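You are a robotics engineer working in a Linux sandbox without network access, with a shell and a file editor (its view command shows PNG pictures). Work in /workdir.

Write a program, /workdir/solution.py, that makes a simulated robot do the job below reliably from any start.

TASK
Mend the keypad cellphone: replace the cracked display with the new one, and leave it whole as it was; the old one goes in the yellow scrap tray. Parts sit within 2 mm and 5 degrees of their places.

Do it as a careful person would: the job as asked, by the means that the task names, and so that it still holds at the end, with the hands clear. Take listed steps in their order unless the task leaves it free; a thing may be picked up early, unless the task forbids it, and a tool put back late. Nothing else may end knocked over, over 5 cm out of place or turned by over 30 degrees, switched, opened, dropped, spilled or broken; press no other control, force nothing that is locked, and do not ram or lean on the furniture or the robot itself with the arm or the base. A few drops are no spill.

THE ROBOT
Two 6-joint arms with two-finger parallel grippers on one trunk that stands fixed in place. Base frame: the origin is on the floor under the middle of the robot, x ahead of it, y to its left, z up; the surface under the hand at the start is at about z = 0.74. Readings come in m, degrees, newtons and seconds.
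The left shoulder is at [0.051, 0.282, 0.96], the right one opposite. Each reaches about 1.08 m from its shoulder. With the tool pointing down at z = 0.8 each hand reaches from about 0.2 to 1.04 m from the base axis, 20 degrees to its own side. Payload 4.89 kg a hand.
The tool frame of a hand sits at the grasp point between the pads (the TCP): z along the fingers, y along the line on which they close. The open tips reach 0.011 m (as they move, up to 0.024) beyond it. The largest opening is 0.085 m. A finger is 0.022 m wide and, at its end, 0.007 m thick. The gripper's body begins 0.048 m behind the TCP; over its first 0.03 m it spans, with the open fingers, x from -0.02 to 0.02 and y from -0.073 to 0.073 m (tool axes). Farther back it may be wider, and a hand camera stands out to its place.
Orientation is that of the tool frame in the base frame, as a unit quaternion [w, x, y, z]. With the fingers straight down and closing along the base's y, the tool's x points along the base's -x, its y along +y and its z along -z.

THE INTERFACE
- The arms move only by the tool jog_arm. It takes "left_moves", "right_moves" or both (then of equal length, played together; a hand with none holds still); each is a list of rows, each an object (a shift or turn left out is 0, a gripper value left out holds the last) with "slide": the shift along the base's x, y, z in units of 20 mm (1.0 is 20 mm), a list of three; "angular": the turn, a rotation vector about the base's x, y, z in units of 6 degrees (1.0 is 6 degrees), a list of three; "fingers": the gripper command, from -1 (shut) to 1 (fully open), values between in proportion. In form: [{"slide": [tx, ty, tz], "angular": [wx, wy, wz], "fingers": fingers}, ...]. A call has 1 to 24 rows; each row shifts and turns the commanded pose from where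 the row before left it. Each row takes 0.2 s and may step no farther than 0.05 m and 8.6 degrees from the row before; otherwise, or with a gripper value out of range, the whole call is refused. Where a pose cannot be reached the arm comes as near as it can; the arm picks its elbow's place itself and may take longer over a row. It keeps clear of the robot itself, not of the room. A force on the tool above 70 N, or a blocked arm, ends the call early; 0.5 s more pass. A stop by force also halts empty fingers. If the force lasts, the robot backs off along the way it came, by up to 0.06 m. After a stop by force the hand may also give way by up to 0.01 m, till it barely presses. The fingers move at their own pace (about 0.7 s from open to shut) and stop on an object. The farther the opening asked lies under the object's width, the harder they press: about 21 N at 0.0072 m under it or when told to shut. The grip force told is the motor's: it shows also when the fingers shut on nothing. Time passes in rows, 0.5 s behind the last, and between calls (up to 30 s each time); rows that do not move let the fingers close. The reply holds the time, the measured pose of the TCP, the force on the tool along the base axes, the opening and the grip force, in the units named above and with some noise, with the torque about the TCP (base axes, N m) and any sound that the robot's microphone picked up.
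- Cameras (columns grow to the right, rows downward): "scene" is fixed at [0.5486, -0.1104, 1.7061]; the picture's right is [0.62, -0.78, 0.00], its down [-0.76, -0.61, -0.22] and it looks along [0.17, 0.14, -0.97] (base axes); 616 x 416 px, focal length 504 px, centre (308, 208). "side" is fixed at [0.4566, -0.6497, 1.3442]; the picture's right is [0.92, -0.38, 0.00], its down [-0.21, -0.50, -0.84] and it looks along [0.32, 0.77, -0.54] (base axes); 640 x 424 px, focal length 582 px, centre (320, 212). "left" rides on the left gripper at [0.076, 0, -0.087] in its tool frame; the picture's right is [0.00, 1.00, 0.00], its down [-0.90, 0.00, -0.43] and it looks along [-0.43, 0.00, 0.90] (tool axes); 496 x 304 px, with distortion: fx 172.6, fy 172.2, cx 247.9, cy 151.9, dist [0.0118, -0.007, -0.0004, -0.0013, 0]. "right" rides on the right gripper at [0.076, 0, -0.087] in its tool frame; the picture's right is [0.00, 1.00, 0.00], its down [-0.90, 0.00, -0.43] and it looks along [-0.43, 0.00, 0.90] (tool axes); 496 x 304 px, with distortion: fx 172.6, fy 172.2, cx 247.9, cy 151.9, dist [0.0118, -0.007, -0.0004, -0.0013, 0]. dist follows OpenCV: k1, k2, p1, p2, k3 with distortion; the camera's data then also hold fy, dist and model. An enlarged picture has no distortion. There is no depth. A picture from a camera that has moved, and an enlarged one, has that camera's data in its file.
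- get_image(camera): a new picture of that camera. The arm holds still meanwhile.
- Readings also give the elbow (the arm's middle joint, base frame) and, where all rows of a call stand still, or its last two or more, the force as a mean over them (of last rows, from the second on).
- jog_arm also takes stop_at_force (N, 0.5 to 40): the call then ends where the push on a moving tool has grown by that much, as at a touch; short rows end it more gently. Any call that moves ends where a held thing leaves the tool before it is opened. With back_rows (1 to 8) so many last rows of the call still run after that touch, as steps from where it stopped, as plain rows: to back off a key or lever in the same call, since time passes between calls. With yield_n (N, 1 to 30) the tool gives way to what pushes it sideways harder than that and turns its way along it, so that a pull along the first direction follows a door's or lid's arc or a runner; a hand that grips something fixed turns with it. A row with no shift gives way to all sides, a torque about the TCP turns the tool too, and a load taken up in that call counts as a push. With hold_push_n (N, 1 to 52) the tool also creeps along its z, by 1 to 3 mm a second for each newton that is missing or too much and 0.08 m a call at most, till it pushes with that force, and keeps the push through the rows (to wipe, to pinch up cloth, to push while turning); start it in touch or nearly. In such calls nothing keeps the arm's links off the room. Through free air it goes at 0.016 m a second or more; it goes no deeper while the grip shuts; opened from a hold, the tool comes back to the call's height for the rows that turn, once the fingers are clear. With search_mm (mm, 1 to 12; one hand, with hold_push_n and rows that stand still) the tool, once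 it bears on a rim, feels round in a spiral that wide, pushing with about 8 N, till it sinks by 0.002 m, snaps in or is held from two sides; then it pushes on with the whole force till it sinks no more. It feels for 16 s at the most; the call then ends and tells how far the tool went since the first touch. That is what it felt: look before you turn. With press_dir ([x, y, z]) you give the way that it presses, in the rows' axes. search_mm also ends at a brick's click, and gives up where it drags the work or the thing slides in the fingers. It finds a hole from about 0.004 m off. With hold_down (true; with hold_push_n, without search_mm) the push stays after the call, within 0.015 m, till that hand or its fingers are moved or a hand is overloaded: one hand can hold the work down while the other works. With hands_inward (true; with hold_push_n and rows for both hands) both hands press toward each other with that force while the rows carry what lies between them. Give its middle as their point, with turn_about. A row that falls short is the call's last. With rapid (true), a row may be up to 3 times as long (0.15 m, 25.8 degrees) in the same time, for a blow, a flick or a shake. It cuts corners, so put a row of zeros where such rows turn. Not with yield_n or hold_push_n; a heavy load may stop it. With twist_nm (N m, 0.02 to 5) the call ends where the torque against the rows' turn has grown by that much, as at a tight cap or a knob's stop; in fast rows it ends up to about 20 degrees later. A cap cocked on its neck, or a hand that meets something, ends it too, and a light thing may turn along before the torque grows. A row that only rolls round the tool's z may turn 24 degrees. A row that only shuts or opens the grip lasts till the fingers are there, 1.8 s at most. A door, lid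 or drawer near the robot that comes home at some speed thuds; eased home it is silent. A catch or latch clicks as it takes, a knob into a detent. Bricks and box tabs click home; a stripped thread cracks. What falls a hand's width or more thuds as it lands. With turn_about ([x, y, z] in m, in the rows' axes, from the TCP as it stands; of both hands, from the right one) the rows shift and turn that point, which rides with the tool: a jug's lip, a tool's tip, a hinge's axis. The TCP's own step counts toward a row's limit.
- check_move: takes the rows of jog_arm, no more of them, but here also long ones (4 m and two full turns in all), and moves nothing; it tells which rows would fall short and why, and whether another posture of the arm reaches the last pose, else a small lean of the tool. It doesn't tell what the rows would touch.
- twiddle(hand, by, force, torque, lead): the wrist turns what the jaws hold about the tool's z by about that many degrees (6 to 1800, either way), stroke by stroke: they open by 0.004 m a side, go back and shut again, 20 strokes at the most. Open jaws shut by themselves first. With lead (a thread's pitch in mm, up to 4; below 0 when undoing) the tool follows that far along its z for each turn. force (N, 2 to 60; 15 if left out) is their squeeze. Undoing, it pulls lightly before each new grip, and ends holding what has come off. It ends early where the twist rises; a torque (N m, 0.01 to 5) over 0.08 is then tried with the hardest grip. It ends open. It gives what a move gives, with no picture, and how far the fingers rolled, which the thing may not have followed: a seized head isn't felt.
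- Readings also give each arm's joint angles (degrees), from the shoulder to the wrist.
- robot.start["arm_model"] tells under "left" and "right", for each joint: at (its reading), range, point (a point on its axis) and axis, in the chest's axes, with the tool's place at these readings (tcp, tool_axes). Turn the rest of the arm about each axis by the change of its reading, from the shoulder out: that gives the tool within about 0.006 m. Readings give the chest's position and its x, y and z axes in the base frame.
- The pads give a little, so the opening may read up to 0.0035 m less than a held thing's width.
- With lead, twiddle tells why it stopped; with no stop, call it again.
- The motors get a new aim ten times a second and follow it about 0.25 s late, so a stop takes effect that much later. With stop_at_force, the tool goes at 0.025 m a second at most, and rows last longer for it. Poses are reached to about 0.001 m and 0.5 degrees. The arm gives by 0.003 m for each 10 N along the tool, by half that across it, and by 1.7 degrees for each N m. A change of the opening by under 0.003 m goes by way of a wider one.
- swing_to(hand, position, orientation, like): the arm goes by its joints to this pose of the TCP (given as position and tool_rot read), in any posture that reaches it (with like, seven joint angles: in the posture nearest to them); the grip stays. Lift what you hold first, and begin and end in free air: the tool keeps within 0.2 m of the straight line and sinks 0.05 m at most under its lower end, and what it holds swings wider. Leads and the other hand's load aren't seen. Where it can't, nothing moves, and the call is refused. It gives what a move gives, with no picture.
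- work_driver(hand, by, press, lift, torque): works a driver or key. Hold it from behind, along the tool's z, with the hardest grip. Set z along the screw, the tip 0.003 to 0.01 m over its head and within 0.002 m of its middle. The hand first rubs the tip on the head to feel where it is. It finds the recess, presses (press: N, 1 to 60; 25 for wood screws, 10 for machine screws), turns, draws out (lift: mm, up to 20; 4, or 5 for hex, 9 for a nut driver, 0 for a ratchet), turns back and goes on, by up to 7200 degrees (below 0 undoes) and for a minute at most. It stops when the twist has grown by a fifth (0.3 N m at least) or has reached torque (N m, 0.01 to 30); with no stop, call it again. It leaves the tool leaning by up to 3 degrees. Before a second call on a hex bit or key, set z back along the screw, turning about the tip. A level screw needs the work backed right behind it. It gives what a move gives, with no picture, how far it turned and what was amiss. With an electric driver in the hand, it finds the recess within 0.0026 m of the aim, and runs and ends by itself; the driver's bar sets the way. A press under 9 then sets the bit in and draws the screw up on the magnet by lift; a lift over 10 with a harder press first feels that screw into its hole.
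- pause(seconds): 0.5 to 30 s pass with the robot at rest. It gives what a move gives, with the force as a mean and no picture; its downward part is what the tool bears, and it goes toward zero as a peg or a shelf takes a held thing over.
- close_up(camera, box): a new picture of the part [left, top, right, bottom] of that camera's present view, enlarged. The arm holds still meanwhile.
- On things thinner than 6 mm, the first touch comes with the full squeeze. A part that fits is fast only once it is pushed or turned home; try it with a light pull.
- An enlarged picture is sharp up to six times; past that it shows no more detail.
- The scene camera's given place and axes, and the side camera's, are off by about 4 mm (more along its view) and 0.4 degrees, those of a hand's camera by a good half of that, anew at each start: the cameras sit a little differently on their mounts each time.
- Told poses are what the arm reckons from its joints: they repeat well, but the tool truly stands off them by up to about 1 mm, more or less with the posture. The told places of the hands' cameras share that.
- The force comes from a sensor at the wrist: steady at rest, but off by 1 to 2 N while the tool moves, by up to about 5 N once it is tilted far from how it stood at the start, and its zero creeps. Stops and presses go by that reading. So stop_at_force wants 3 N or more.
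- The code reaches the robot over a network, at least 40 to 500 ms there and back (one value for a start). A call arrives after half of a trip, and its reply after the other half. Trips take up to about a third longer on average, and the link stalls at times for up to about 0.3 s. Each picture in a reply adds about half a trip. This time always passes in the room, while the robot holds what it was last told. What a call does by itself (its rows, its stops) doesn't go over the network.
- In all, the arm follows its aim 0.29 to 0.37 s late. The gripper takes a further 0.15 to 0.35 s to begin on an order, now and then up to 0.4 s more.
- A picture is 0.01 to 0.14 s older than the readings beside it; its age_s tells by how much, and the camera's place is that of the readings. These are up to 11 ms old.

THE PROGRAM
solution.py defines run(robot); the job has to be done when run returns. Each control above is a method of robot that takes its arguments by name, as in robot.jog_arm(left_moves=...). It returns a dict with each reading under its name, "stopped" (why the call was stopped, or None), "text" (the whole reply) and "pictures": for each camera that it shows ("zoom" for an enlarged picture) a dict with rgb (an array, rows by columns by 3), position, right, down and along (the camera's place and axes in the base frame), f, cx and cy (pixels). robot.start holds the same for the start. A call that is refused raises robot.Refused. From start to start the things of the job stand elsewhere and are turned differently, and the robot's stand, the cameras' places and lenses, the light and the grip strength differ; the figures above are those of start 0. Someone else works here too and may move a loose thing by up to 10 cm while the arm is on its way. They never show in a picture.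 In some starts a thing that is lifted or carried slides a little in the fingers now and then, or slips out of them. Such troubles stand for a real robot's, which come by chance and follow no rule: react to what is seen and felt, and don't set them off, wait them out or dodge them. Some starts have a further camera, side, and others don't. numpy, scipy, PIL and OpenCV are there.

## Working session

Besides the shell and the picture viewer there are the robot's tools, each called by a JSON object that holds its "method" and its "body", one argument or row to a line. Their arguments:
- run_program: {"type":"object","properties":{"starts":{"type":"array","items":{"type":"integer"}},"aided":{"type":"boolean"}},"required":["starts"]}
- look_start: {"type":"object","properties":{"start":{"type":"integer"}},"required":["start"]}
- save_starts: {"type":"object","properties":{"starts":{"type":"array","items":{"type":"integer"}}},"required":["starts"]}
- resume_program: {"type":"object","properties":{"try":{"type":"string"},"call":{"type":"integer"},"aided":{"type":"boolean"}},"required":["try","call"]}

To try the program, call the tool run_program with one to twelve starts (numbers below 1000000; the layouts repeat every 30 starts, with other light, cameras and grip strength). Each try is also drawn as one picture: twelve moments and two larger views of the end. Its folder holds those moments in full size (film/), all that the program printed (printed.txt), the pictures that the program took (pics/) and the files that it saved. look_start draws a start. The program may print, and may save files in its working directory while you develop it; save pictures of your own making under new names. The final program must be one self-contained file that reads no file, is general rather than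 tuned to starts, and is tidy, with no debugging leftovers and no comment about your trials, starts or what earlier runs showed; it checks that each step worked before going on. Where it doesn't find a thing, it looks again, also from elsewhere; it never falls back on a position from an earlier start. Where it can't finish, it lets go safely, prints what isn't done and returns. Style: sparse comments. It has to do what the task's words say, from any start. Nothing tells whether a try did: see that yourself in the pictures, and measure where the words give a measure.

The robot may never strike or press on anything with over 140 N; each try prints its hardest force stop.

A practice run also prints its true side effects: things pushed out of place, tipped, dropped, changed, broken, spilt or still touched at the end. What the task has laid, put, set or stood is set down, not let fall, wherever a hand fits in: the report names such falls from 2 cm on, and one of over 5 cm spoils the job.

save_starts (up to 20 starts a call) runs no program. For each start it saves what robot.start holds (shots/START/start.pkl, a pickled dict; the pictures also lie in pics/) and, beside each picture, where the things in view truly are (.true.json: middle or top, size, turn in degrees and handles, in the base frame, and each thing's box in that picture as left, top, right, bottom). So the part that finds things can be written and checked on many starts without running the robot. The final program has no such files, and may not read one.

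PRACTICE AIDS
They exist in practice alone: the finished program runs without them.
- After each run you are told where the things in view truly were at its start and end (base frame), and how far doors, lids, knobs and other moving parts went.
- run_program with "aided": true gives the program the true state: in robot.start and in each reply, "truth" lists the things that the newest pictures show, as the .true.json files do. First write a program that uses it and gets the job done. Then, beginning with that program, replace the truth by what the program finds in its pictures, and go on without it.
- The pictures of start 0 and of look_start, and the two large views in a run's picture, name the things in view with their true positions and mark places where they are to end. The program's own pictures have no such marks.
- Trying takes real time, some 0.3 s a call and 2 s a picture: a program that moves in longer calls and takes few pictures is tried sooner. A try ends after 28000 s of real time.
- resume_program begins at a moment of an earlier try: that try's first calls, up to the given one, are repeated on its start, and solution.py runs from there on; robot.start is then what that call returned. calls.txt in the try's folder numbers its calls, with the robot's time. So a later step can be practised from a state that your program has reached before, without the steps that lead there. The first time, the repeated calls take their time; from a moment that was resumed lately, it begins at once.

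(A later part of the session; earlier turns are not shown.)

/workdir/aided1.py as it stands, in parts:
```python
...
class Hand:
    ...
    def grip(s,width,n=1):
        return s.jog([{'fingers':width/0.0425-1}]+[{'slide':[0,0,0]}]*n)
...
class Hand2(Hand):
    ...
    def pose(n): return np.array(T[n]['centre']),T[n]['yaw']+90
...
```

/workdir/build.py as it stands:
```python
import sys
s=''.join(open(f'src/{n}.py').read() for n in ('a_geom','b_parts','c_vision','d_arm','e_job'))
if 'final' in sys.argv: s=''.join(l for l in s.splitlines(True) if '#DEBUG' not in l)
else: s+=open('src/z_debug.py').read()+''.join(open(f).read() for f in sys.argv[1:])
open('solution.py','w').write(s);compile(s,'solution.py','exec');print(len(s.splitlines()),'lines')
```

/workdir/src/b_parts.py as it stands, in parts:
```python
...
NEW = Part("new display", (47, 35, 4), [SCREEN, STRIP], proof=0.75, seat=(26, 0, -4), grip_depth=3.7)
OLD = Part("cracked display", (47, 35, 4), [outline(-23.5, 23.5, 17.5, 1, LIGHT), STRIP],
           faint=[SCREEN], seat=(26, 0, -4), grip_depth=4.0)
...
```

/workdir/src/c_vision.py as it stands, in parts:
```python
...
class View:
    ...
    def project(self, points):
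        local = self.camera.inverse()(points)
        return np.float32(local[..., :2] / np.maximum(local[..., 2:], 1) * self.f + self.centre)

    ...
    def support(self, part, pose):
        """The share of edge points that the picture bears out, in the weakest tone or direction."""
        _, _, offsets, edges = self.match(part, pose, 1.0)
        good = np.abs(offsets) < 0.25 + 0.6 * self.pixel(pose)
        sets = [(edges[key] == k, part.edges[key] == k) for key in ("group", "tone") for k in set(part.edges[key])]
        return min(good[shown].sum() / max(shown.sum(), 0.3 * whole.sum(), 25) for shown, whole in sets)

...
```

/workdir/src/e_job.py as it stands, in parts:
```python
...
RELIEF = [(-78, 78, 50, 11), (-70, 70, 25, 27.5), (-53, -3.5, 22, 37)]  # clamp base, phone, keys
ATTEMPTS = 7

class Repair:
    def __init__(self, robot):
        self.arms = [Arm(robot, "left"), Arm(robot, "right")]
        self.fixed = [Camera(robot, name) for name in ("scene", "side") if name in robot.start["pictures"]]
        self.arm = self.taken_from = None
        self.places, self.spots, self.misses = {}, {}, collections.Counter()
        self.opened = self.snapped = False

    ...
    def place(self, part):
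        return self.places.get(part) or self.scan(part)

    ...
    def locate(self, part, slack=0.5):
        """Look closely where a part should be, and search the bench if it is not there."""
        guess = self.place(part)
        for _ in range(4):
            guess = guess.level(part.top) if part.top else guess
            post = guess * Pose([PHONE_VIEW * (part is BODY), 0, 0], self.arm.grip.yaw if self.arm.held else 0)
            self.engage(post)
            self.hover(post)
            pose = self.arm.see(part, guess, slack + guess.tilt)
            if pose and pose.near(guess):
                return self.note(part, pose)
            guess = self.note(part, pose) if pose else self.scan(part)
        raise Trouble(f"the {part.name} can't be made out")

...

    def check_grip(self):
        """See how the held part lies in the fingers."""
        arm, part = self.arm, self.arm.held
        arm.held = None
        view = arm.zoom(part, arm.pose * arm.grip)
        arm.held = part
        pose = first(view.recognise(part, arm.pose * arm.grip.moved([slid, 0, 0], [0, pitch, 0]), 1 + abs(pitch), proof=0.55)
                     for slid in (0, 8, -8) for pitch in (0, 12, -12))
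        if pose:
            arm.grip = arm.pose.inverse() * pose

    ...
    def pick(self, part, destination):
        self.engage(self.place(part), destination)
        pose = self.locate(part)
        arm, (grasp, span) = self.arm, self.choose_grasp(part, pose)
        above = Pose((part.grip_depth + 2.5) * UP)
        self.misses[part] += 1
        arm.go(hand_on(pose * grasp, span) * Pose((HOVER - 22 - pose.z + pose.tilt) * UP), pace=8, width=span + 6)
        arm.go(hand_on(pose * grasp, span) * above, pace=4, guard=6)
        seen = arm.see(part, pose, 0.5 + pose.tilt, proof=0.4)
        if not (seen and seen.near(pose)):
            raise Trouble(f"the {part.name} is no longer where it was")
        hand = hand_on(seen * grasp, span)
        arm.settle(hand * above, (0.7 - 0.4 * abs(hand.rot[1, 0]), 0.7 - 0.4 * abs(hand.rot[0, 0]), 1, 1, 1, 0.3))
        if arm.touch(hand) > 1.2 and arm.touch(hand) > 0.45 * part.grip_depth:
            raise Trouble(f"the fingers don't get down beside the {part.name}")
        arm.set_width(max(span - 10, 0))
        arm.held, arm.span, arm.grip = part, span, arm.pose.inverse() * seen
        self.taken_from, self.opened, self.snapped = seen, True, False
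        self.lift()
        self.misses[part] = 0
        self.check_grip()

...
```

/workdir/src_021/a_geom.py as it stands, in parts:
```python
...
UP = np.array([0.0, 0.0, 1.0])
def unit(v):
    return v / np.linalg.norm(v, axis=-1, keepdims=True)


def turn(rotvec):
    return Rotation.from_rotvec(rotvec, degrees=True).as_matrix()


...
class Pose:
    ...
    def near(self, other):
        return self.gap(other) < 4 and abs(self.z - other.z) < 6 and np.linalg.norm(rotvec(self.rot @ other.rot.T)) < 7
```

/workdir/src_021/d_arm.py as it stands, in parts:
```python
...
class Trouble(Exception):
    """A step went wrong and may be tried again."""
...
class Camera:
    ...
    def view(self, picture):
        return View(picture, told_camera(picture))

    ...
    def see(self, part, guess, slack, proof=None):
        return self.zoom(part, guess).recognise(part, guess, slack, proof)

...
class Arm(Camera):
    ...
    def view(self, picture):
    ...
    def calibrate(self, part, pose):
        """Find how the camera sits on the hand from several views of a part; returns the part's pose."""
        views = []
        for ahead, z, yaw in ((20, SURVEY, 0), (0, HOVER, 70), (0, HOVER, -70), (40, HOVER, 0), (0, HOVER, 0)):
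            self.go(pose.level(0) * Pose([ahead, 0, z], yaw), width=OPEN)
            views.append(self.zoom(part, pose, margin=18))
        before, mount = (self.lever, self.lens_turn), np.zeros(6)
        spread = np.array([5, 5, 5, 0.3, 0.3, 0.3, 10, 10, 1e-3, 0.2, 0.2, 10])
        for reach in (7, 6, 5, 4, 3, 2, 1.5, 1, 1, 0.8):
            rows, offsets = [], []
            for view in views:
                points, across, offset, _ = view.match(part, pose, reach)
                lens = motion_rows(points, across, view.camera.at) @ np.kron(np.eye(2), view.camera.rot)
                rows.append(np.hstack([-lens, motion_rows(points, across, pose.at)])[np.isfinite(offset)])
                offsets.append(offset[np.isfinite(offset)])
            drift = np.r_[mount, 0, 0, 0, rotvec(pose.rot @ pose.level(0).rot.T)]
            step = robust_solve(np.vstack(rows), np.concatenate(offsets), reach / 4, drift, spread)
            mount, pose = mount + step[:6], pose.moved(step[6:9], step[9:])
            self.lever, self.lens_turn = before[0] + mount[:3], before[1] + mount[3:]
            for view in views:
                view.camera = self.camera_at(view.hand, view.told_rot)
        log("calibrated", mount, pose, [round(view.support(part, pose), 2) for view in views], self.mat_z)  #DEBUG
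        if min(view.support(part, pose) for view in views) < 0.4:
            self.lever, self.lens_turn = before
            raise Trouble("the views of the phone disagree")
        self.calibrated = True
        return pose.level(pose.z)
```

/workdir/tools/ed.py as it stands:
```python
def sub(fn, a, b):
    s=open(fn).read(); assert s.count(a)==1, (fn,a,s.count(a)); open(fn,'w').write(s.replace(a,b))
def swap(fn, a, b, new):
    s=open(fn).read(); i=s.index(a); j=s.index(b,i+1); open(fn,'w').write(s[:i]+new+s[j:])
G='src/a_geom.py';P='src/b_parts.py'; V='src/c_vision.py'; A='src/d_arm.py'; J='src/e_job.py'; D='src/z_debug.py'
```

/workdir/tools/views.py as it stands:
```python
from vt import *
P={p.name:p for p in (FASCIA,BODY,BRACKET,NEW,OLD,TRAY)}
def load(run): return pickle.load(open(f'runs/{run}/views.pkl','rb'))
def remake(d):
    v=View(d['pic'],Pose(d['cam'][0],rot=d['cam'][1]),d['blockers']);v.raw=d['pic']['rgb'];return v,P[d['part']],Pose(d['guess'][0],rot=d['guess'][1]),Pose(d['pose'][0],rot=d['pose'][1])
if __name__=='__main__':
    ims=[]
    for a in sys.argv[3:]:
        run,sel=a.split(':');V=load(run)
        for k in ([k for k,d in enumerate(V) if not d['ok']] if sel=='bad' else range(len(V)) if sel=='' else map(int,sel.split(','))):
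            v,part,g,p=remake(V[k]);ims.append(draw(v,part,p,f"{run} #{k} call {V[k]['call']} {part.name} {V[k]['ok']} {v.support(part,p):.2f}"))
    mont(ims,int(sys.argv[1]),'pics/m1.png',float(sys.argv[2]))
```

{"method": "run_program", "body": {
  "starts": [60,61,62,63,64,65,66,67,68,69,70,71],
  "aided": true
}}

```text
start 60: the program ran to its end; ended at 281 s after 220 calls; force stops 0; side effects: none; picture: runs/025_start60/film.png
truly, at the start (base frame, m): keypad middle [0.727, 0.025, 0.778], turned -90.0 degrees; new display middle [0.72, 0.145, 0.756], turned -90.0 degrees; display bracket middle [0.781, 0.025, 0.777], turned -90.0 degrees; phone fascia middle [0.755, 0.025, 0.777], turned -90.0 degrees; cracked display middle [0.781, 0.025, 0.776], turned -90.0 degrees; scrap top [0.755, -0.178, 0.75], turned -90.0 degrees; yellow scrap tray middle [0.755, -0.178, 0.757], turned -90.0 degrees; pink polishing cloth middle [0.74, -0.394, 0.758], its own corners [[0.743, -0.475, 0.741], [0.679, -0.381, 0.741], [0.708, -0.283, 0.752], [0.785, -0.447, 0.741]], 38% lying open; clamped keypad phone middle [0.763, 0.025, 0.761], turned -90.0 degrees; grey repair mat middle [0.765, 0.025, 0.747], turned -90.0 degrees; display change leaflet middle [1.029, -0.034, 0.873], turned -94.0 degrees
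truly, at the end (base frame, m): keypad middle [0.726, 0.025, 0.778], turned -90.0 degrees; new display middle [0.781, 0.025, 0.776], turned -90.0 degrees; display bracket middle [0.781, 0.025, 0.777], turned -90.0 degrees; phone fascia middle [0.755, 0.025, 0.777], turned -90.0 degrees; cracked display middle [0.757, -0.178, 0.752], turned -90.0 degrees; scrap top [0.755, -0.178, 0.75], turned -90.0 degrees; clamped keypad phone middle [0.762, 0.025, 0.761], turned -90.0 degrees; grey repair mat middle [0.765, 0.025, 0.747], turned -90.0 degrees; yellow scrap tray middle [0.755, -0.178, 0.757], turned -90.0 degrees; display change leaflet middle [1.029, -0.034, 0.873], turned -94.0 degrees
[220] The phone is mended.

start 61: the program ran to its end; ended at 303 s after 232 calls; force stops 0; side effects: none; picture: runs/025_start61/film.png
truly, at the start (base frame, m): keypad middle [0.727, 0.025, 0.778], turned -90.0 degrees; new display middle [0.72, 0.145, 0.756], turned -90.0 degrees; display bracket middle [0.781, 0.025, 0.777], turned -90.0 degrees; phone fascia middle [0.755, 0.025, 0.777], turned -90.0 degrees; cracked display middle [0.781, 0.025, 0.776], turned -90.0 degrees; scrap top [0.755, -0.178, 0.75], turned -90.0 degrees; pink polishing cloth middle [0.74, -0.394, 0.758], its own corners [[0.743, -0.475, 0.741], [0.679, -0.381, 0.741], [0.708, -0.283, 0.752], [0.785, -0.447, 0.741]], 38% lying open; yellow scrap tray middle [0.755, -0.178, 0.757], turned -90.0 degrees; yellow screen cloth middle [0.734, 0.471, 0.76], its own corners [[0.772, 0.464, 0.741], [0.722, 0.553, 0.741], [0.692, 0.41, 0.745], [0.742, 0.353, 0.742]], 22% lying open; clamped keypad phone middle [0.763, 0.025, 0.761], turned -90.0 degrees; grey repair mat middle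 [0.765, 0.025, 0.747], turned -90.0 degrees; display change leaflet middle [1.037, 0.133, 0.873], turned -86.0 degrees
truly, at the end (base frame, m): keypad middle [0.726, 0.025, 0.778], turned -90.0 degrees; new display middle [0.781, 0.025, 0.776], turned -90.0 degrees; display bracket middle [0.781, 0.025, 0.777], turned -90.0 degrees; phone fascia middle [0.755, 0.025, 0.777], turned -90.0 degrees; cracked display middle [0.758, -0.178, 0.752], turned -90.0 degrees; scrap top [0.755, -0.178, 0.75], turned -90.0 degrees; clamped keypad phone middle [0.762, 0.025, 0.761], turned -90.0 degrees; grey repair mat middle [0.765, 0.025, 0.747], turned -90.0 degrees; yellow scrap tray middle [0.755, -0.178, 0.757], turned -90.0 degrees; display change leaflet middle [1.037, 0.133, 0.873], turned -86.0 degrees
[232] The phone is mended.

start 62: the program ran to its end; ended at 533 s after 380 calls; force stops 0; side effects: none; picture: runs/025_start62/film.png
truly, at the start (base frame, m): keypad middle [0.727, 0.075, 0.778], turned -90.0 degrees; new display middle [0.72, 0.195, 0.756], turned -90.0 degrees; display bracket middle [0.781, 0.075, 0.777], turned -90.0 degrees; phone fascia middle [0.755, 0.075, 0.777], turned -90.0 degrees; cracked display middle [0.781, 0.075, 0.776], turned -90.0 degrees; scrap top [0.755, -0.128, 0.75], turned -90.0 degrees; yellow screen cloth middle [0.734, 0.521, 0.76], its own corners [[0.772, 0.514, 0.741], [0.722, 0.603, 0.741], [0.692, 0.46, 0.745], [0.742, 0.403, 0.742]], 22% lying open; yellow scrap tray middle [0.755, -0.128, 0.757], turned -90.0 degrees; pink polishing cloth middle [0.74, -0.344, 0.758], its own corners [[0.743, -0.425, 0.741], [0.679, -0.331, 0.741], [0.708, -0.233, 0.752], [0.785, -0.397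, 0.741]], 38% lying open; orange dusting cloth middle [0.979, 0.514, 0.757], its own corners [[0.951, 0.441, 0.752], [0.906, 0.505, 0.741], [0.943, 0.639, 0.744], [1.098, 0.528, 0.741]], 37% lying open; clamped keypad phone middle [0.763, 0.075, 0.761], turned -90.0 degrees; grey repair mat middle [0.765, 0.075, 0.747], turned -90.0 degrees
truly, at the end (base frame, m): keypad middle [0.726, 0.075, 0.778], turned -90.0 degrees; new display middle [0.781, 0.075, 0.776], turned -90.0 degrees; display bracket middle [0.78, 0.075, 0.777], turned -90.0 degrees; phone fascia middle [0.755, 0.075, 0.777], turned -90.0 degrees; cracked display middle [0.757, -0.129, 0.752], turned -90.0 degrees; scrap top [0.755, -0.128, 0.75], turned -90.0 degrees; clamped keypad phone middle [0.762, 0.075, 0.761], turned -90.0 degrees; grey repair mat middle [0.765, 0.075, 0.747], turned -90.0 degrees; yellow scrap tray middle [0.755, -0.128, 0.757], turned -90.0 degrees; display change leaflet middle [1.025, -0.011, 0.873], turned -87.0 degrees
[144] Trouble: the new display is not in the fingers.
[174] Trouble: the fingers don't get down beside the new display.
[191] Trouble: the new display is no longer where it was.
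[212] Trouble: the fingers don't get down beside the new display.
[233] Trouble: the fingers don't get down beside the new display.
[250] Trouble: the new display is no longer where it was.
[380] The phone is mended.

start 63: the program ran to its end; ended at 299 s after 221 calls; force stops 0; side effects: none; picture: runs/025_start63/film.png
truly, at the start (base frame, m): keypad middle [0.727, -0.025, 0.778], turned -90.0 degrees; new display middle [0.72, 0.095, 0.756], turned -90.0 degrees; display bracket middle [0.781, -0.025, 0.777], turned -90.0 degrees; phone fascia middle [0.755, -0.025, 0.777], turned -90.0 degrees; cracked display middle [0.781, -0.025, 0.776], turned -90.0 degrees; scrap top [0.755, -0.228, 0.75], turned -90.0 degrees; yellow scrap tray middle [0.755, -0.228, 0.757], turned -90.0 degrees; yellow screen cloth middle [0.734, 0.421, 0.76], its own corners [[0.772, 0.414, 0.741], [0.722, 0.503, 0.741], [0.692, 0.36, 0.745], [0.742, 0.303, 0.742]], 22% lying open; pink polishing cloth middle [0.74, -0.444, 0.758], its own corners [[0.743, -0.525, 0.741], [0.679, -0.431, 0.741], [0.708, -0.333, 0.752], [0.785, -0.497, 0.741]], 38% lying open; clamped keypad phone middle [0.763, -0.025, 0.761], turned -90.0 degrees; grey repair mat middle [0.765, -0.025, 0.747], turned -90.0 degrees; display change leaflet middle [1.025, -0.033, 0.873], turned -84.0 degrees; orange dusting cloth middle [0.979, 0.414, 0.757], its own corners [[0.951, 0.341, 0.752], [0.906, 0.405, 0.741], [0.943, 0.539, 0.744], [1.098, 0.428, 0.741]], 37% lying open; purple lens cloth middle [0.943, -0.51, 0.754], its own corners [[0.969, -0.476, 0.741], [0.93, -0.396, 0.741], [0.805, -0.5, 0.757], [0.923, -0.561, 0.741]], 44% lying open
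truly, at the end (base frame, m): keypad middle [0.726, -0.025, 0.778], turned -90.0 degrees; new display middle [0.781, -0.025, 0.776], turned -90.0 degrees; display bracket middle [0.781, -0.025, 0.777], turned -90.0 degrees; phone fascia middle [0.755, -0.025, 0.777], turned -90.0 degrees; cracked display middle [0.758, -0.228, 0.752], turned -90.0 degrees; scrap top [0.755, -0.228, 0.75], turned -90.0 degrees; clamped keypad phone middle [0.762, -0.025, 0.761], turned -90.0 degrees; grey repair mat middle [0.765, -0.025, 0.747], turned -90.0 degrees; yellow scrap tray middle [0.755, -0.228, 0.757], turned -90.0 degrees; display change leaflet middle [1.025, -0.033, 0.873], turned -84.0 degrees
[221] The phone is mended.

start 64: the program ran to its end; ended at 288 s after 217 calls; force stops 0; side effects: none; picture: runs/025_start64/film.png
truly, at the start (base frame, m): keypad middle [0.577, 0.075, 0.778], turned -90.0 degrees; new display middle [0.57, 0.195, 0.756], turned -90.0 degrees; display bracket middle [0.631, 0.075, 0.777], turned -90.0 degrees; phone fascia middle [0.605, 0.075, 0.777], turned -90.0 degrees; cracked display middle [0.631, 0.075, 0.776], turned -90.0 degrees; scrap top [0.605, -0.128, 0.75], turned -90.0 degrees; yellow scrap tray middle [0.605, -0.128, 0.757], turned -90.0 degrees; pink polishing cloth middle [0.59, -0.344, 0.758], its own corners [[0.593, -0.425, 0.741], [0.529, -0.331, 0.741], [0.558, -0.233, 0.752], [0.635, -0.397, 0.741]], 38% lying open; yellow screen cloth middle [0.584, 0.521, 0.76], its own corners [[0.622, 0.514, 0.741], [0.572, 0.603, 0.741], [0.542, 0.46, 0.745], [0.592, 0.403, 0.742]], 22% lying open; display change leaflet middle [0.883, 0.114, 0.873], turned -91.0 degrees; orange dusting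 cloth middle [0.829, 0.514, 0.757], its own corners [[0.801, 0.441, 0.752], [0.756, 0.505, 0.741], [0.793, 0.639, 0.744], [0.948, 0.528, 0.741]], 37% lying open; clamped keypad phone middle [0.613, 0.075, 0.761], turned -90.0 degrees; grey repair mat middle [0.615, 0.075, 0.747], turned -90.0 degrees; purple lens cloth middle [0.793, -0.41, 0.754], its own corners [[0.819, -0.376, 0.741], [0.78, -0.296, 0.741], [0.655, -0.4, 0.757], [0.773, -0.461, 0.741]], 44% lying open
truly, at the end (base frame, m): keypad middle [0.576, 0.075, 0.778], turned -90.0 degrees; new display middle [0.631, 0.075, 0.776], turned -90.0 degrees; display bracket middle [0.631, 0.075, 0.777], turned -90.0 degrees; phone fascia middle [0.605, 0.075, 0.777], turned -90.0 degrees; cracked display middle [0.608, -0.128, 0.752], turned -90.0 degrees; scrap top [0.605, -0.128, 0.75], turned -90.0 degrees; clamped keypad phone middle [0.612, 0.075, 0.761], turned -90.0 degrees; grey repair mat middle [0.615, 0.075, 0.747], turned -90.0 degrees; yellow scrap tray middle [0.605, -0.128, 0.757], turned -90.0 degrees; display change leaflet middle [0.883, 0.114, 0.873], turned -91.0 degrees; pink polishing cloth middle [0.59, -0.344, 0.758], its own corners [[0.593, -0.425, 0.741], [0.529, -0.331, 0.741], [0.558, -0.233, 0.752], [0.635, -0.397, 0.741]], 38% lying open
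[217] The phone is mended.

start 65: the program ran to its end; ended at 296 s after 219 calls; force stops 0; side effects: none; picture: runs/025_start65/film.png
truly, at the start (base frame, m): keypad middle [0.727, -0.025, 0.778], turned -90.0 degrees; new display middle [0.72, 0.095, 0.756], turned -90.0 degrees; display bracket middle [0.781, -0.025, 0.777], turned -90.0 degrees; phone fascia middle [0.755, -0.025, 0.777], turned -90.0 degrees; cracked display middle [0.781, -0.025, 0.776], turned -90.0 degrees; scrap top [0.755, -0.228, 0.75], turned -90.0 degrees; yellow scrap tray middle [0.755, -0.228, 0.757], turned -90.0 degrees; yellow screen cloth middle [0.734, 0.421, 0.76], its own corners [[0.772, 0.414, 0.741], [0.722, 0.503, 0.741], [0.692, 0.36, 0.745], [0.742, 0.303, 0.742]], 22% lying open; pink polishing cloth middle [0.74, -0.444, 0.758], its own corners [[0.743, -0.525, 0.741], [0.679, -0.431, 0.741], [0.708, -0.333, 0.752], [0.785, -0.497, 0.741]], 38% lying open; clamped keypad phone middle [0.763, -0.025, 0.761], turned -90.0 degrees; grey repair mat middle [0.765, -0.025, 0.747], turned -90.0 degrees
truly, at the end (base frame, m): keypad middle [0.726, -0.025, 0.778], turned -90.0 degrees; new display middle [0.781, -0.025, 0.776], turned -90.0 degrees; display bracket middle [0.781, -0.025, 0.777], turned -90.0 degrees; phone fascia middle [0.755, -0.025, 0.777], turned -90.0 degrees; cracked display middle [0.757, -0.228, 0.752], turned -90.0 degrees; scrap top [0.755, -0.228, 0.75], turned -90.0 degrees; clamped keypad phone middle [0.762, -0.025, 0.761], turned -90.0 degrees; grey repair mat middle [0.765, -0.025, 0.747], turned -90.0 degrees; display change leaflet middle [1.02, -0.053, 0.873], turned -86.0 degrees; yellow scrap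 tray middle [0.755, -0.228, 0.757], turned -90.0 degrees
[219] The phone is mended.

start 66: the program ran to its end; ended at 306 s after 231 calls; force stops 0; side effects: none; picture: runs/025_start66/film.png
truly, at the start (base frame, m): keypad middle [0.727, 0.125, 0.778], turned -90.0 degrees; new display middle [0.72, 0.245, 0.756], turned -90.0 degrees; display bracket middle [0.781, 0.125, 0.777], turned -90.0 degrees; phone fascia middle [0.755, 0.125, 0.777], turned -90.0 degrees; cracked display middle [0.781, 0.125, 0.776], turned -90.0 degrees; scrap top [0.755, -0.078, 0.75], turned -90.0 degrees; pink polishing cloth middle [0.74, -0.294, 0.758], its own corners [[0.743, -0.375, 0.741], [0.679, -0.281, 0.741], [0.708, -0.183, 0.752], [0.785, -0.347, 0.741]], 38% lying open; yellow scrap tray middle [0.755, -0.078, 0.757], turned -90.0 degrees; clamped keypad phone middle [0.763, 0.125, 0.761], turned -90.0 degrees; grey repair mat middle [0.765, 0.125, 0.747], turned -90.0 degrees
truly, at the end (base frame, m): keypad middle [0.726, 0.125, 0.778], turned -90.0 degrees; new display middle [0.781, 0.125, 0.776], turned -90.0 degrees; display bracket middle [0.78, 0.125, 0.777], turned -90.0 degrees; phone fascia middle [0.755, 0.125, 0.777], turned -90.0 degrees; cracked display middle [0.757, -0.078, 0.752], turned -90.0 degrees; scrap top [0.755, -0.078, 0.75], turned -90.0 degrees; clamped keypad phone middle [0.762, 0.125, 0.761], turned -90.0 degrees; grey repair mat middle [0.765, 0.125, 0.747], turned -90.0 degrees; yellow scrap tray middle [0.755, -0.078, 0.757], turned -90.0 degrees; display change leaflet middle [1.024, 0.181, 0.873], turned -96.0 degrees
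[231] The phone is mended.

start 67: the program ran to its end; ended at 363 s after 222 calls; force stops 0; side effects: none; picture: runs/025_start67/film.png
truly, at the start (base frame, m): keypad middle [0.627, -0.025, 0.778], turned -90.0 degrees; new display middle [0.62, 0.095, 0.756], turned -90.0 degrees; display bracket middle [0.681, -0.025, 0.777], turned -90.0 degrees; phone fascia middle [0.655, -0.025, 0.777], turned -90.0 degrees; cracked display middle [0.681, -0.025, 0.776], turned -90.0 degrees; scrap top [0.655, -0.228, 0.75], turned -90.0 degrees; yellow scrap tray middle [0.655, -0.228, 0.757], turned -90.0 degrees; clamped keypad phone middle [0.663, -0.025, 0.761], turned -90.0 degrees; yellow screen cloth middle [0.634, 0.421, 0.76], its own corners [[0.672, 0.414, 0.741], [0.622, 0.503, 0.741], [0.592, 0.36, 0.745], [0.642, 0.303, 0.742]], 22% lying open; grey repair mat middle [0.665, -0.025, 0.747], turned -90.0 degrees; pink polishing cloth middle [0.64, -0.444, 0.758], its own corners [[0.643, -0.525, 0.741], [0.579, -0.431, 0.741], [0.608, -0.333, 0.752], [0.685, -0.497, 0.741]], 38% lying open; display change leaflet middle [0.958, -0.001, 0.873], turned -88.0 degrees
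truly, at the end (base frame, m): keypad middle [0.626, -0.025, 0.778], turned -90.0 degrees; new display middle [0.681, -0.025, 0.776], turned -90.0 degrees; display bracket middle [0.681, -0.025, 0.777], turned -90.0 degrees; phone fascia middle [0.655, -0.025, 0.777], turned -90.0 degrees; cracked display middle [0.657, -0.228, 0.752], turned -90.0 degrees; scrap top [0.655, -0.228, 0.75], turned -90.0 degrees; clamped keypad phone middle [0.662, -0.025, 0.761], turned -90.0 degrees; grey repair mat middle [0.665, -0.025, 0.747], turned -90.0 degrees; yellow scrap tray middle [0.655, -0.228, 0.757], turned -90.0 degrees; display change leaflet middle [0.958, -0.001, 0.873], turned -88.0 degrees; yellow screen cloth middle [0.634, 0.421, 0.76], its own corners [[0.672, 0.414, 0.741], [0.622, 0.503, 0.741], [0.592, 0.36, 0.745], [0.642, 0.303, 0.742]], 22% lying open
[222] The phone is mended.

start 68: the program ran to its end; ended at 308 s after 228 calls; force stops 0; side effects: none; picture: runs/025_start68/film.png
truly, at the start (base frame, m): keypad middle [0.677, -0.025, 0.778], turned -90.0 degrees; new display middle [0.67, 0.095, 0.756], turned -90.0 degrees; display bracket middle [0.731, -0.025, 0.777], turned -90.0 degrees; phone fascia middle [0.705, -0.025, 0.777], turned -90.0 degrees; cracked display middle [0.731, -0.025, 0.776], turned -90.0 degrees; scrap top [0.705, -0.228, 0.75], turned -90.0 degrees; yellow scrap tray middle [0.705, -0.228, 0.757], turned -90.0 degrees; pink polishing cloth middle [0.69, -0.444, 0.758], its own corners [[0.693, -0.524, 0.741], [0.63, -0.43, 0.741], [0.659, -0.333, 0.752], [0.735, -0.497, 0.741]], 38% lying open; clamped keypad phone middle [0.713, -0.025, 0.761], turned -90.0 degrees; grey repair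 mat middle [0.715, -0.025, 0.747], turned -90.0 degrees; yellow screen cloth middle [0.684, 0.421, 0.76], its own corners [[0.722, 0.414, 0.741], [0.672, 0.503, 0.741], [0.641, 0.36, 0.745], [0.692, 0.303, 0.742]], 22% lying open
truly, at the end (base frame, m): keypad middle [0.676, -0.025, 0.778], turned -90.0 degrees; new display middle [0.731, -0.025, 0.776], turned -90.0 degrees; display bracket middle [0.731, -0.025, 0.777], turned -90.0 degrees; phone fascia middle [0.705, -0.025, 0.777], turned -90.0 degrees; cracked display middle [0.708, -0.228, 0.752], turned -90.0 degrees; scrap top [0.705, -0.228, 0.75], turned -90.0 degrees; clamped keypad phone middle [0.712, -0.025, 0.761], turned -90.0 degrees; grey repair mat middle [0.715, -0.025, 0.747], turned -90.0 degrees; yellow scrap tray middle [0.705, -0.228, 0.757], turned -90.0 degrees; display change leaflet middle [0.969, 0.081, 0.873], turned -91.0 degrees; yellow screen cloth middle [0.684, 0.421, 0.76], its own corners [[0.722, 0.414, 0.741], [0.672, 0.503, 0.741], [0.641, 0.36, 0.745], [0.692, 0.303, 0.742]], 22% lying open
[228] The phone is mended.

start 69: the program ran to its end; ended at 299 s after 219 calls; force stops 0; side effects: none; picture: runs/025_start69/film.png
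truly, at the start (base frame, m): keypad middle [0.577, 0.125, 0.778], turned -90.0 degrees; new display middle [0.57, 0.245, 0.756], turned -90.0 degrees; display bracket middle [0.631, 0.125, 0.777], turned -90.0 degrees; phone fascia middle [0.605, 0.125, 0.777], turned -90.0 degrees; cracked display middle [0.631, 0.125, 0.776], turned -90.0 degrees; scrap top [0.605, -0.078, 0.75], turned -90.0 degrees; yellow scrap tray middle [0.605, -0.078, 0.757], turned -90.0 degrees; yellow screen cloth middle [0.584, 0.571, 0.76], its own corners [[0.622, 0.564, 0.741], [0.572, 0.653, 0.741], [0.542, 0.51, 0.745], [0.592, 0.453, 0.742]], 22% lying open; clamped keypad phone middle [0.613, 0.125, 0.761], turned -90.0 degrees; grey repair mat middle [0.615, 0.125, 0.747], turned -90.0 degrees; pink polishing cloth middle [0.59, -0.294, 0.758], its own corners [[0.593, -0.375, 0.741], [0.529, -0.281, 0.741], [0.558, -0.183, 0.752], [0.635, -0.347, 0.741]], 38% lying open; display change leaflet middle [0.883, 0.011, 0.873], turned -96.0 degrees; orange dusting cloth middle [0.829, 0.564, 0.757], its own corners [[0.801, 0.491, 0.752], [0.756, 0.555, 0.741], [0.793, 0.689, 0.744], [0.948, 0.578, 0.741]], 37% lying open
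truly, at the end (base frame, m): keypad middle [0.576, 0.125, 0.778], turned -90.0 degrees; new display middle [0.631, 0.125, 0.776], turned -90.0 degrees; display bracket middle [0.631, 0.125, 0.777], turned -90.0 degrees; phone fascia middle [0.605, 0.125, 0.777], turned -90.0 degrees; cracked display middle [0.607, -0.078, 0.752], turned -90.0 degrees; scrap top [0.605, -0.078, 0.75], turned -90.0 degrees; clamped keypad phone middle [0.612, 0.125, 0.761], turned -90.0 degrees; grey repair mat middle [0.615, 0.125, 0.747], turned -90.0 degrees; yellow scrap tray middle [0.605, -0.078, 0.757], turned -90.0 degrees; display change leaflet middle [0.883, 0.011, 0.873], turned -96.0 degrees; pink polishing cloth middle [0.59, -0.294, 0.758], its own corners [[0.593, -0.375, 0.741], [0.529, -0.281, 0.741], [0.558, -0.183, 0.752], [0.635, -0.347, 0.741]], 38% lying open
[219] The phone is mended.

start 70: the program ran to its end; ended at 323 s after 224 calls; force stops 0; side effects: none; picture: runs/025_start70/film.png
truly, at the start (base frame, m): keypad middle [0.727, -0.025, 0.778], turned -90.0 degrees; new display middle [0.72, 0.095, 0.756], turned -90.0 degrees; display bracket middle [0.781, -0.025, 0.777], turned -90.0 degrees; phone fascia middle [0.755, -0.025, 0.777], turned -90.0 degrees; cracked display middle [0.781, -0.025, 0.776], turned -90.0 degrees; scrap top [0.755, -0.228, 0.75], turned -90.0 degrees; yellow scrap tray middle [0.755, -0.228, 0.757], turned -90.0 degrees; yellow screen cloth middle [0.734, 0.421, 0.76], its own corners [[0.772, 0.414, 0.741], [0.722, 0.503, 0.741], [0.692, 0.36, 0.745], [0.742, 0.303, 0.742]], 22% lying open; clamped keypad phone middle [0.763, -0.025, 0.761], turned -90.0 degrees; grey repair mat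 middle [0.765, -0.025, 0.747], turned -90.0 degrees; pink polishing cloth middle [0.74, -0.444, 0.758], its own corners [[0.743, -0.525, 0.741], [0.679, -0.431, 0.741], [0.708, -0.333, 0.752], [0.785, -0.497, 0.741]], 38% lying open
truly, at the end (base frame, m): keypad middle [0.726, -0.025, 0.778], turned -90.0 degrees; new display middle [0.781, -0.025, 0.776], turned -90.0 degrees; display bracket middle [0.781, -0.025, 0.777], turned -90.0 degrees; phone fascia middle [0.755, -0.025, 0.777], turned -90.0 degrees; cracked display middle [0.757, -0.228, 0.752], turned -90.0 degrees; scrap top [0.755, -0.228, 0.75], turned -90.0 degrees; clamped keypad phone middle [0.762, -0.025, 0.761], turned -90.0 degrees; grey repair mat middle [0.765, -0.025, 0.747], turned -90.0 degrees; yellow scrap tray middle [0.755, -0.228, 0.757], turned -90.0 degrees; display change leaflet middle [1.02, 0.033, 0.873], turned -84.0 degrees
[224] The phone is mended.

start 71: the program ran to its end; ended at 274 s after 226 calls; force stops 0; side effects: none; picture: runs/025_start71/film.png
truly, at the start (base frame, m): keypad middle [0.627, -0.025, 0.778], turned -90.0 degrees; new display middle [0.62, 0.095, 0.756], turned -90.0 degrees; display bracket middle [0.681, -0.025, 0.777], turned -90.0 degrees; phone fascia middle [0.655, -0.025, 0.777], turned -90.0 degrees; cracked display middle [0.681, -0.025, 0.776], turned -90.0 degrees; scrap top [0.655, -0.228, 0.75], turned -90.0 degrees; yellow scrap tray middle [0.655, -0.228, 0.757], turned -90.0 degrees; pink polishing cloth middle [0.64, -0.444, 0.758], its own corners [[0.643, -0.524, 0.741], [0.58, -0.43, 0.741], [0.609, -0.333, 0.752], [0.685, -0.497, 0.741]], 38% lying open; yellow screen cloth middle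 [0.634, 0.421, 0.76], its own corners [[0.672, 0.414, 0.741], [0.622, 0.503, 0.741], [0.591, 0.36, 0.745], [0.642, 0.303, 0.742]], 22% lying open; clamped keypad phone middle [0.663, -0.025, 0.761], turned -90.0 degrees; grey repair mat middle [0.665, -0.025, 0.747], turned -90.0 degrees; orange dusting cloth middle [0.879, 0.415, 0.757], its own corners [[0.851, 0.342, 0.752], [0.806, 0.406, 0.741], [0.843, 0.539, 0.744], [0.998, 0.429, 0.741]], 37% lying open; display change leaflet middle [0.954, 0.024, 0.873], turned -87.0 degrees
truly, at the end (base frame, m): keypad middle [0.626, -0.025, 0.778], turned -90.0 degrees; new display middle [0.681, -0.025, 0.776], turned -90.0 degrees; display bracket middle [0.681, -0.025, 0.777], turned -90.0 degrees; phone fascia middle [0.655, -0.025, 0.777], turned -90.0 degrees; cracked display middle [0.657, -0.228, 0.752], turned -90.0 degrees; scrap top [0.655, -0.228, 0.75], turned -90.0 degrees; clamped keypad phone middle [0.662, -0.025, 0.761], turned -90.0 degrees; grey repair mat middle [0.665, -0.025, 0.747], turned -90.0 degrees; yellow scrap tray middle [0.655, -0.228, 0.757], turned -90.0 degrees; display change leaflet middle [0.954, 0.024, 0.873], turned -87.0 degrees; yellow screen cloth middle [0.634, 0.421, 0.76], its own corners [[0.672, 0.414, 0.741], [0.622, 0.503, 0.741], [0.591, 0.36, 0.745], [0.642, 0.303, 0.742]], 22% lying open
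[226] The phone is mended.
```

```bash
cd /workdir && awk '$1>=140 && $1<=285' runs/025_start62/log.txt | grep -E "choose_grasp ->|PRINT|TRUE|view|stopped" | sed 's/  */ /g' | cut -c1-130
```

```text
 140 TRUE new display [0.72, 0.195, 0.763] 0.0 2
 141 TRUE new display [0.72, 0.195, 0.783] 0.0 2
 142 view 25 new display OK support 1.00 <[720.31 194.77 38.94] r[-2.08 -0.02 -0.21]>
 144 . l 203.6 [797.5 124. 803.2] [ 1.6 -0.23 -0.11] f [-0.2, 0.5, -0.2] w 0.0252 0.1 stopped in row 10 (left hand): the held thin
 144 TRUE new display [0.797, 0.13, 0.756] -1.0 30
 144 PRINT Trouble: the new display is not in the fingers.
 148 view 26 new display OK support 1.00 <[797.01 130.77 11.61] r[-30.73 -0.07 -0.99]>
 151 view 27 new display OK support 1.00 <[796.99 130.81 11.6 ] r[-30.72 -0.13 -0.95]>
 151 choose_grasp -> (<[ 0. 0. -3.7] r[ 0. 0. 90.]>, 47)
 160 TRUE new display [0.812, 0.156, 0.748] 3.0 0
 161 view 28 new display NO support 0.00 <[798.11 124.76 16.86] r[-36.08 -16.05 -3.23]>
 165 view 29 new display OK support 1.00 <[811.6 155.94 2.78] r[-0.68 -0.55 2.34]>
 168 view 30 new display OK support 1.00 <[812.1 156.2 2.99] r[-0.5 -0.04 2.42]>
 168 choose_grasp -> (<[ 0. 0. -3.7] r[0. 0. 0.]>, 35)
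 170 TRUE display bracket [0.843, -0.025, 0.748] 0.0 0
 171 view 31 new display OK support 1.00 <[812.07 156.24 3.13] r[-0.35 -0.02 2.42]>
 173 . l 246.7 [812. 156.1 775.3] [0.23 0. 2.29] f [0.6, -0.2, 0.9] w 0.0407 0.3 stopped in row 5 (left hand): the force on the to
 174 . l 248.2 [812. 156.1 775.3] [0.23 0. 2.29] f [0.2, -0.2, 0.2] w 0.0407 0.2 stopped in row 4 (left hand): the force on the to
 174 PRINT Trouble: the fingers don't get down beside the new display.
 175 TRUE display bracket [0.843, -0.025, 0.749] 0.0 0
 178 view 32 new display OK support 1.00 <[812.13 155.89 3.36] r[-0.03 -0.09 2.4 ]>
 178 choose_grasp -> (<[ 0. 0. -3.7] r[ -0. -0. -90.]>, 47)
 188 view 33 new display OK support 1.00 <[812.09 156.15 3.33] r[-0.08 -0.11 2.44]>
 188 choose_grasp -> (<[ 0. 0. -3.7] r[ -0. -0. -90.]>, 47)
 191 view 34 new display NO support 0.19 <[811.59 155.7 3.56] r[0.25 0.08 2.53]>
 191 PRINT Trouble: the new display is no longer where it was.
 195 view 35 new display OK support 1.00 <[811.99 156.26 3.45] r[-0.02 -0.04 2.44]>
 195 choose_grasp -> (<[11.75 0. -3.7 ] r[0. 0. 0.]>, 35)
 205 view 36 new display OK support 1.00 <[812.1 156.18 3.42] r[-0.07 -0.02 2.43]>
 205 choose_grasp -> (<[11.75 0. -3.7 ] r[0. 0. 0.]>, 35)
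 207 TRUE display bracket [0.843, -0.025, 0.748] 0.0 0
 208 view 37 new display OK support 1.00 <[812.24 156.31 3.34] r[-0.13 -0.04 2.43]>
 211 . l 290.6 [823.5 156.7 776. ] [-0.11 -0.11 2.52] f [0.6, -0.7, 0.6] w 0.0407 0.1 stopped in row 4 (left hand): the force on t
 212 . l 292.1 [823.6 156.9 776. ] [-0.11 -0.11 2.52] f [1.2, -0.3, 0.4] w 0.0407 0.1 stopped in row 3 (left hand): the force on t
 212 TRUE display bracket [0.843, -0.025, 0.749] 0.0 0
 212 PRINT Trouble: the fingers don't get down beside the new display.
 216 view 38 new display OK support 1.00 <[811.81 155.86 3.13] r[-0.17 -0.01 2.42]>
 216 choose_grasp -> (<[-11.75 0. -3.7 ] r[0. 0. 0.]>, 35)
 226 view 39 new display OK support 1.00 <[812.17 155.94 3.22] r[-0.2 -0.02 2.41]>
 226 choose_grasp -> (<[-11.75 0. -3.7 ] r[0. 0. 0.]>, 35)
 229 view 40 new display OK support 1.00 <[812.14 156.05 3.48] r[-0.16 0.16 2.44]>
 230 TRUE display bracket [0.843, -0.025, 0.748] 0.0 0
 231 TRUE display bracket [0.843, -0.025, 0.749] 0.0 0
 232 . l 314.0 [800.6 155. 773.4] [0. 0. 2.18] f [0.0, 0.0, 0.2] w 0.041 0.0 stopped in row 5 (left hand): the force on the tool c
 233 . l 315.4 [800.7 155.1 773.2] [0. 0. 2.18] f [0.1, 0.2, 0.4] w 0.041 0.1 stopped in row 3 (left hand): the force on the tool 
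 233 PRINT Trouble: the fingers don't get down beside the new display.
 237 view 41 new display OK support 1.00 <[812.02 155.87 3.29] r[-0.23 -0.1 2.41]>
 237 choose_grasp -> (<[ 0. 8.75 -3.7 ] r[ -0. -0. -90.]>, 47)
 247 view 42 new display OK support 1.00 <[812.01 156.04 3.37] r[-0.17 -0.08 2.39]>
 247 choose_grasp -> (<[ 0. 8.75 -3.7 ] r[ -0. -0. -90.]>, 47)
 250 view 43 new display NO support 0.43 <[811.43 155.65 3.38] r[0.2 0.18 2.43]>
 250 PRINT Trouble: the new display is no longer where it was.
 254 view 44 new display OK support 1.00 <[812.17 156.15 3.43] r[-0.11 -0.05 2.42]>
 254 choose_grasp -> (<[ 0. -8.75 -3.7 ] r[ -0. -0. -90.]>, 47)
 264 view 45 new display OK support 1.00 <[811.97 156.17 3.25] r[-0.2 0.03 2.45]>
 264 choose_grasp -> (<[ 0. -8.75 -3.7 ] r[ -0. -0. -90.]>, 47)
 267 view 46 new display OK support 0.57 <[811.66 155.54 3.62] r[0.32 0.12 2.56]>
 270 TRUE new display [0.812, 0.156, 0.748] 2.0 0
 270 TRUE display bracket [0.843, -0.025, 0.748] 0.0 0
 271 TRUE new display [0.811, 0.156, 0.754] 2.0 0
 271 TRUE display bracket [0.843, -0.025, 0.749] 0.0 0
 272 TRUE new display [0.811, 0.156, 0.783] 2.0 0
 273 view 47 new display OK support 0.92 <[811.33 155.77 39.04] r[0.41 0.26 2.35]>
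 274 TRUE new display [0.782, 0.252, 0.783] 0.0 0
 275 view 48 new display OK support 0.82 <[781.71 251.27 38.78] r[ 0.11 0.43 -0.15]>
 276 TRUE new display [0.782, 0.252, 0.753] 0.0 1
 277 . l 374.3 [781.4 242.3 767.7] [ -0.13 -1.15 -89.84] f [-0.1, -0.2, 1.0] w 0.0468 31.6 stopped in row 12 (left hand): the forc
 277 TRUE new display [0.782, 0.252, 0.748] 0.0 1
 277 TRUE display bracket [0.843, -0.025, 0.748] 0.0 0
 278 TRUE new display [0.782, 0.252, 0.748] 0.0 0
 278 TRUE display bracket [0.843, -0.025, 0.749] 0.0 0
 285 view 49 new display OK support 1.00 <[781.74 251.68 3.5 ] r[-0.16 0.1 -0.17]>
 285 choose_grasp -> (<[ 0. 0. -3.7] r[0. 0. 0.]>, 35)
```

```bash
cd /workdir && python3 tools/views.py 3 0.6 025_start62:30,31,34,43,46,48
```

```text
(no output)
```

View /workdir/pics/m1.png

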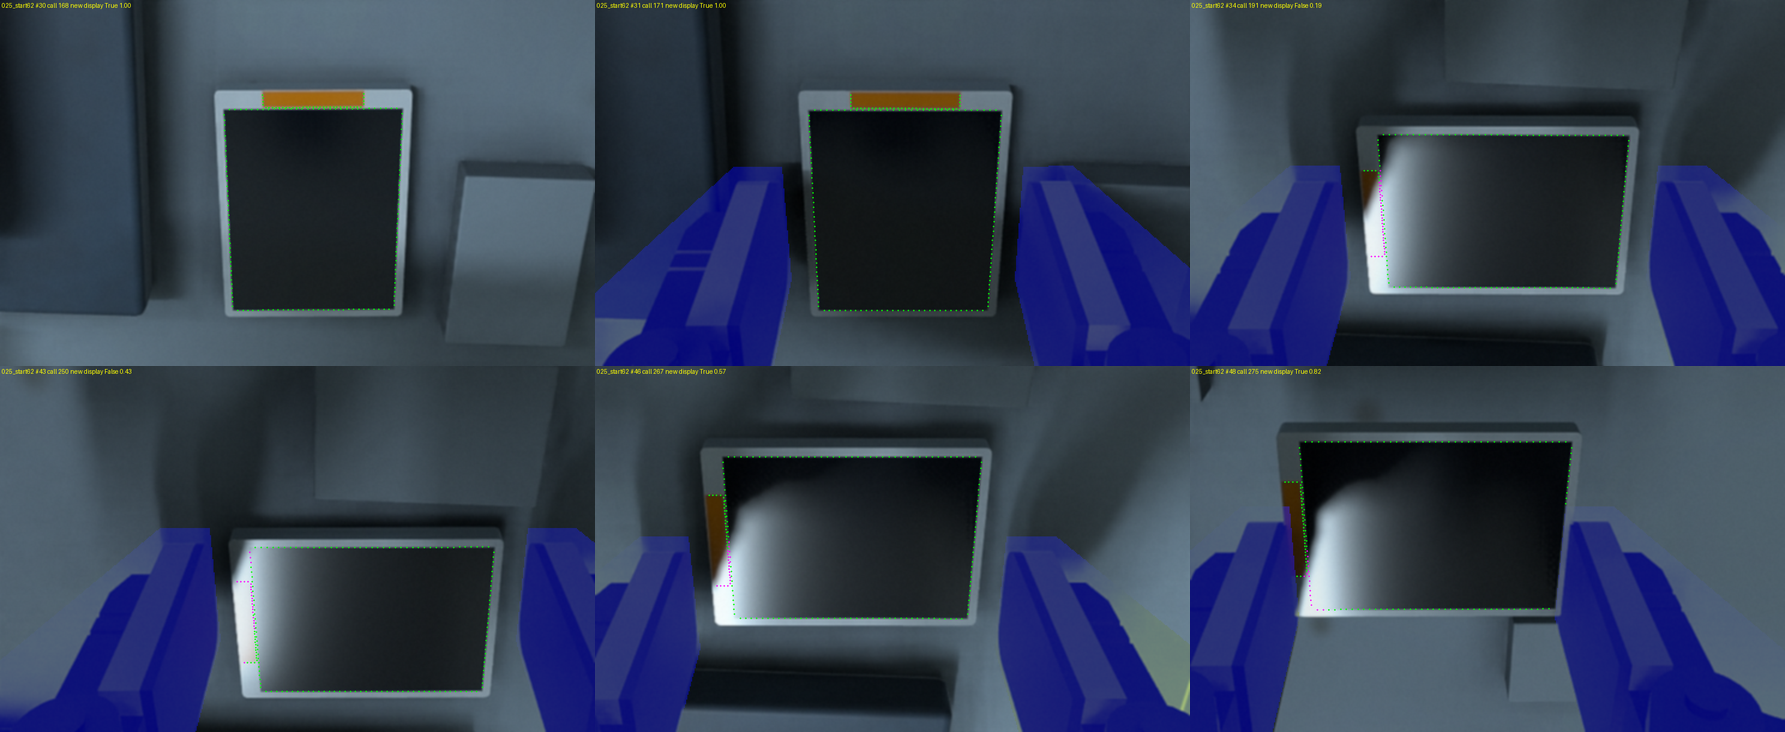

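```bash
cd /workdir && cat > tools/e5.py <<'E'
from ed import *
sub(J,"ATTEMPTS = 7","ATTEMPTS = 10")
sub(J,"self.arm = self.taken_from = None","self.arm = self.taken_from = self.doubted = None")
sub(J,'''        """Look closely where a part should be, and search the bench if it is not there."""
        guess = self.place(part)
        for _ in range(4):
''','''        """Look closely where a part should be, from several sides against glare; search if it is not there."""
        guess = self.place(part)
        for swing in (0, 0, 35, -35, 0):
''')
sub(J,"self.arm.grip.yaw if self.arm.held else 0)","swing + (self.arm.grip.yaw if self.arm.held else 0))")
sub(J,'''        seen = arm.see(part, pose, 0.5 + pose.tilt, proof=0.4)
        if not (seen and seen.near(pose)):
            raise Trouble(f"the {part.name} is no longer where it was")
''','''        seen = self.confirm(part, pose)
''')
sub(J,'''    def check_grip(self):
''','''    def confirm(self, part, pose):
        """A last look before the fingers close. Finding the part anew at the same place outweighs it."""
        seen = self.arm.see(part, pose, 0.5 + pose.tilt, proof=0.4)
        if seen and seen.near(pose):
            return seen
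        if self.doubted and self.doubted.near(pose):
            return pose
        self.doubted = pose
        self.misses[part] -= 1
        raise Trouble(f"the {part.name} is no longer seen where it was")

    def check_grip(self):
''')
sub(A,"if min(view.support(part, pose) for view in views) < 0.4:","if sum(view.support(part, pose) < 0.5 for view in views) > 1:")
E
python3 tools/e5.py && cat > tools/glare.py <<'E'

# practice harness: paints a lamp's glare on both displays in the hand camera's usual direction of view
_zoom = Camera.zoom
LAMP = turn([0, 33, 0]) @ UP
def zoom(self, part, pose, margin=12):
    v = _zoom(self, part, pose, margin)
    if part not in (OLD, NEW): return v
    pic = dict(v.args[0]); h, w = pic["rgb"].shape[:2]
    px = np.stack([*np.meshgrid(np.arange(w), np.arange(h))], -1)
    rays = unit(np.dstack([(px - v.centre) / v.f, np.ones((h, w))]) @ v.camera.rot.T) * [1, 1, -1]
    mask = cv2.fillConvexPoly(np.zeros((h, w), np.float32), cv2.convexHull(np.int32(v.project(pose(part.box)))), 1)
    glow = 500 * np.exp(-(np.degrees(np.arccos(np.clip(rays @ LAMP, -1, 1))) / 9) ** 2) * mask
    pic["rgb"] = np.uint8(np.clip(pic["rgb"] + glow[..., None], 0, 255))
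    return self.view(pic)
Camera.zoom = zoom
E
python3 build.py tools/glare.py
```

```text
960 lines
```

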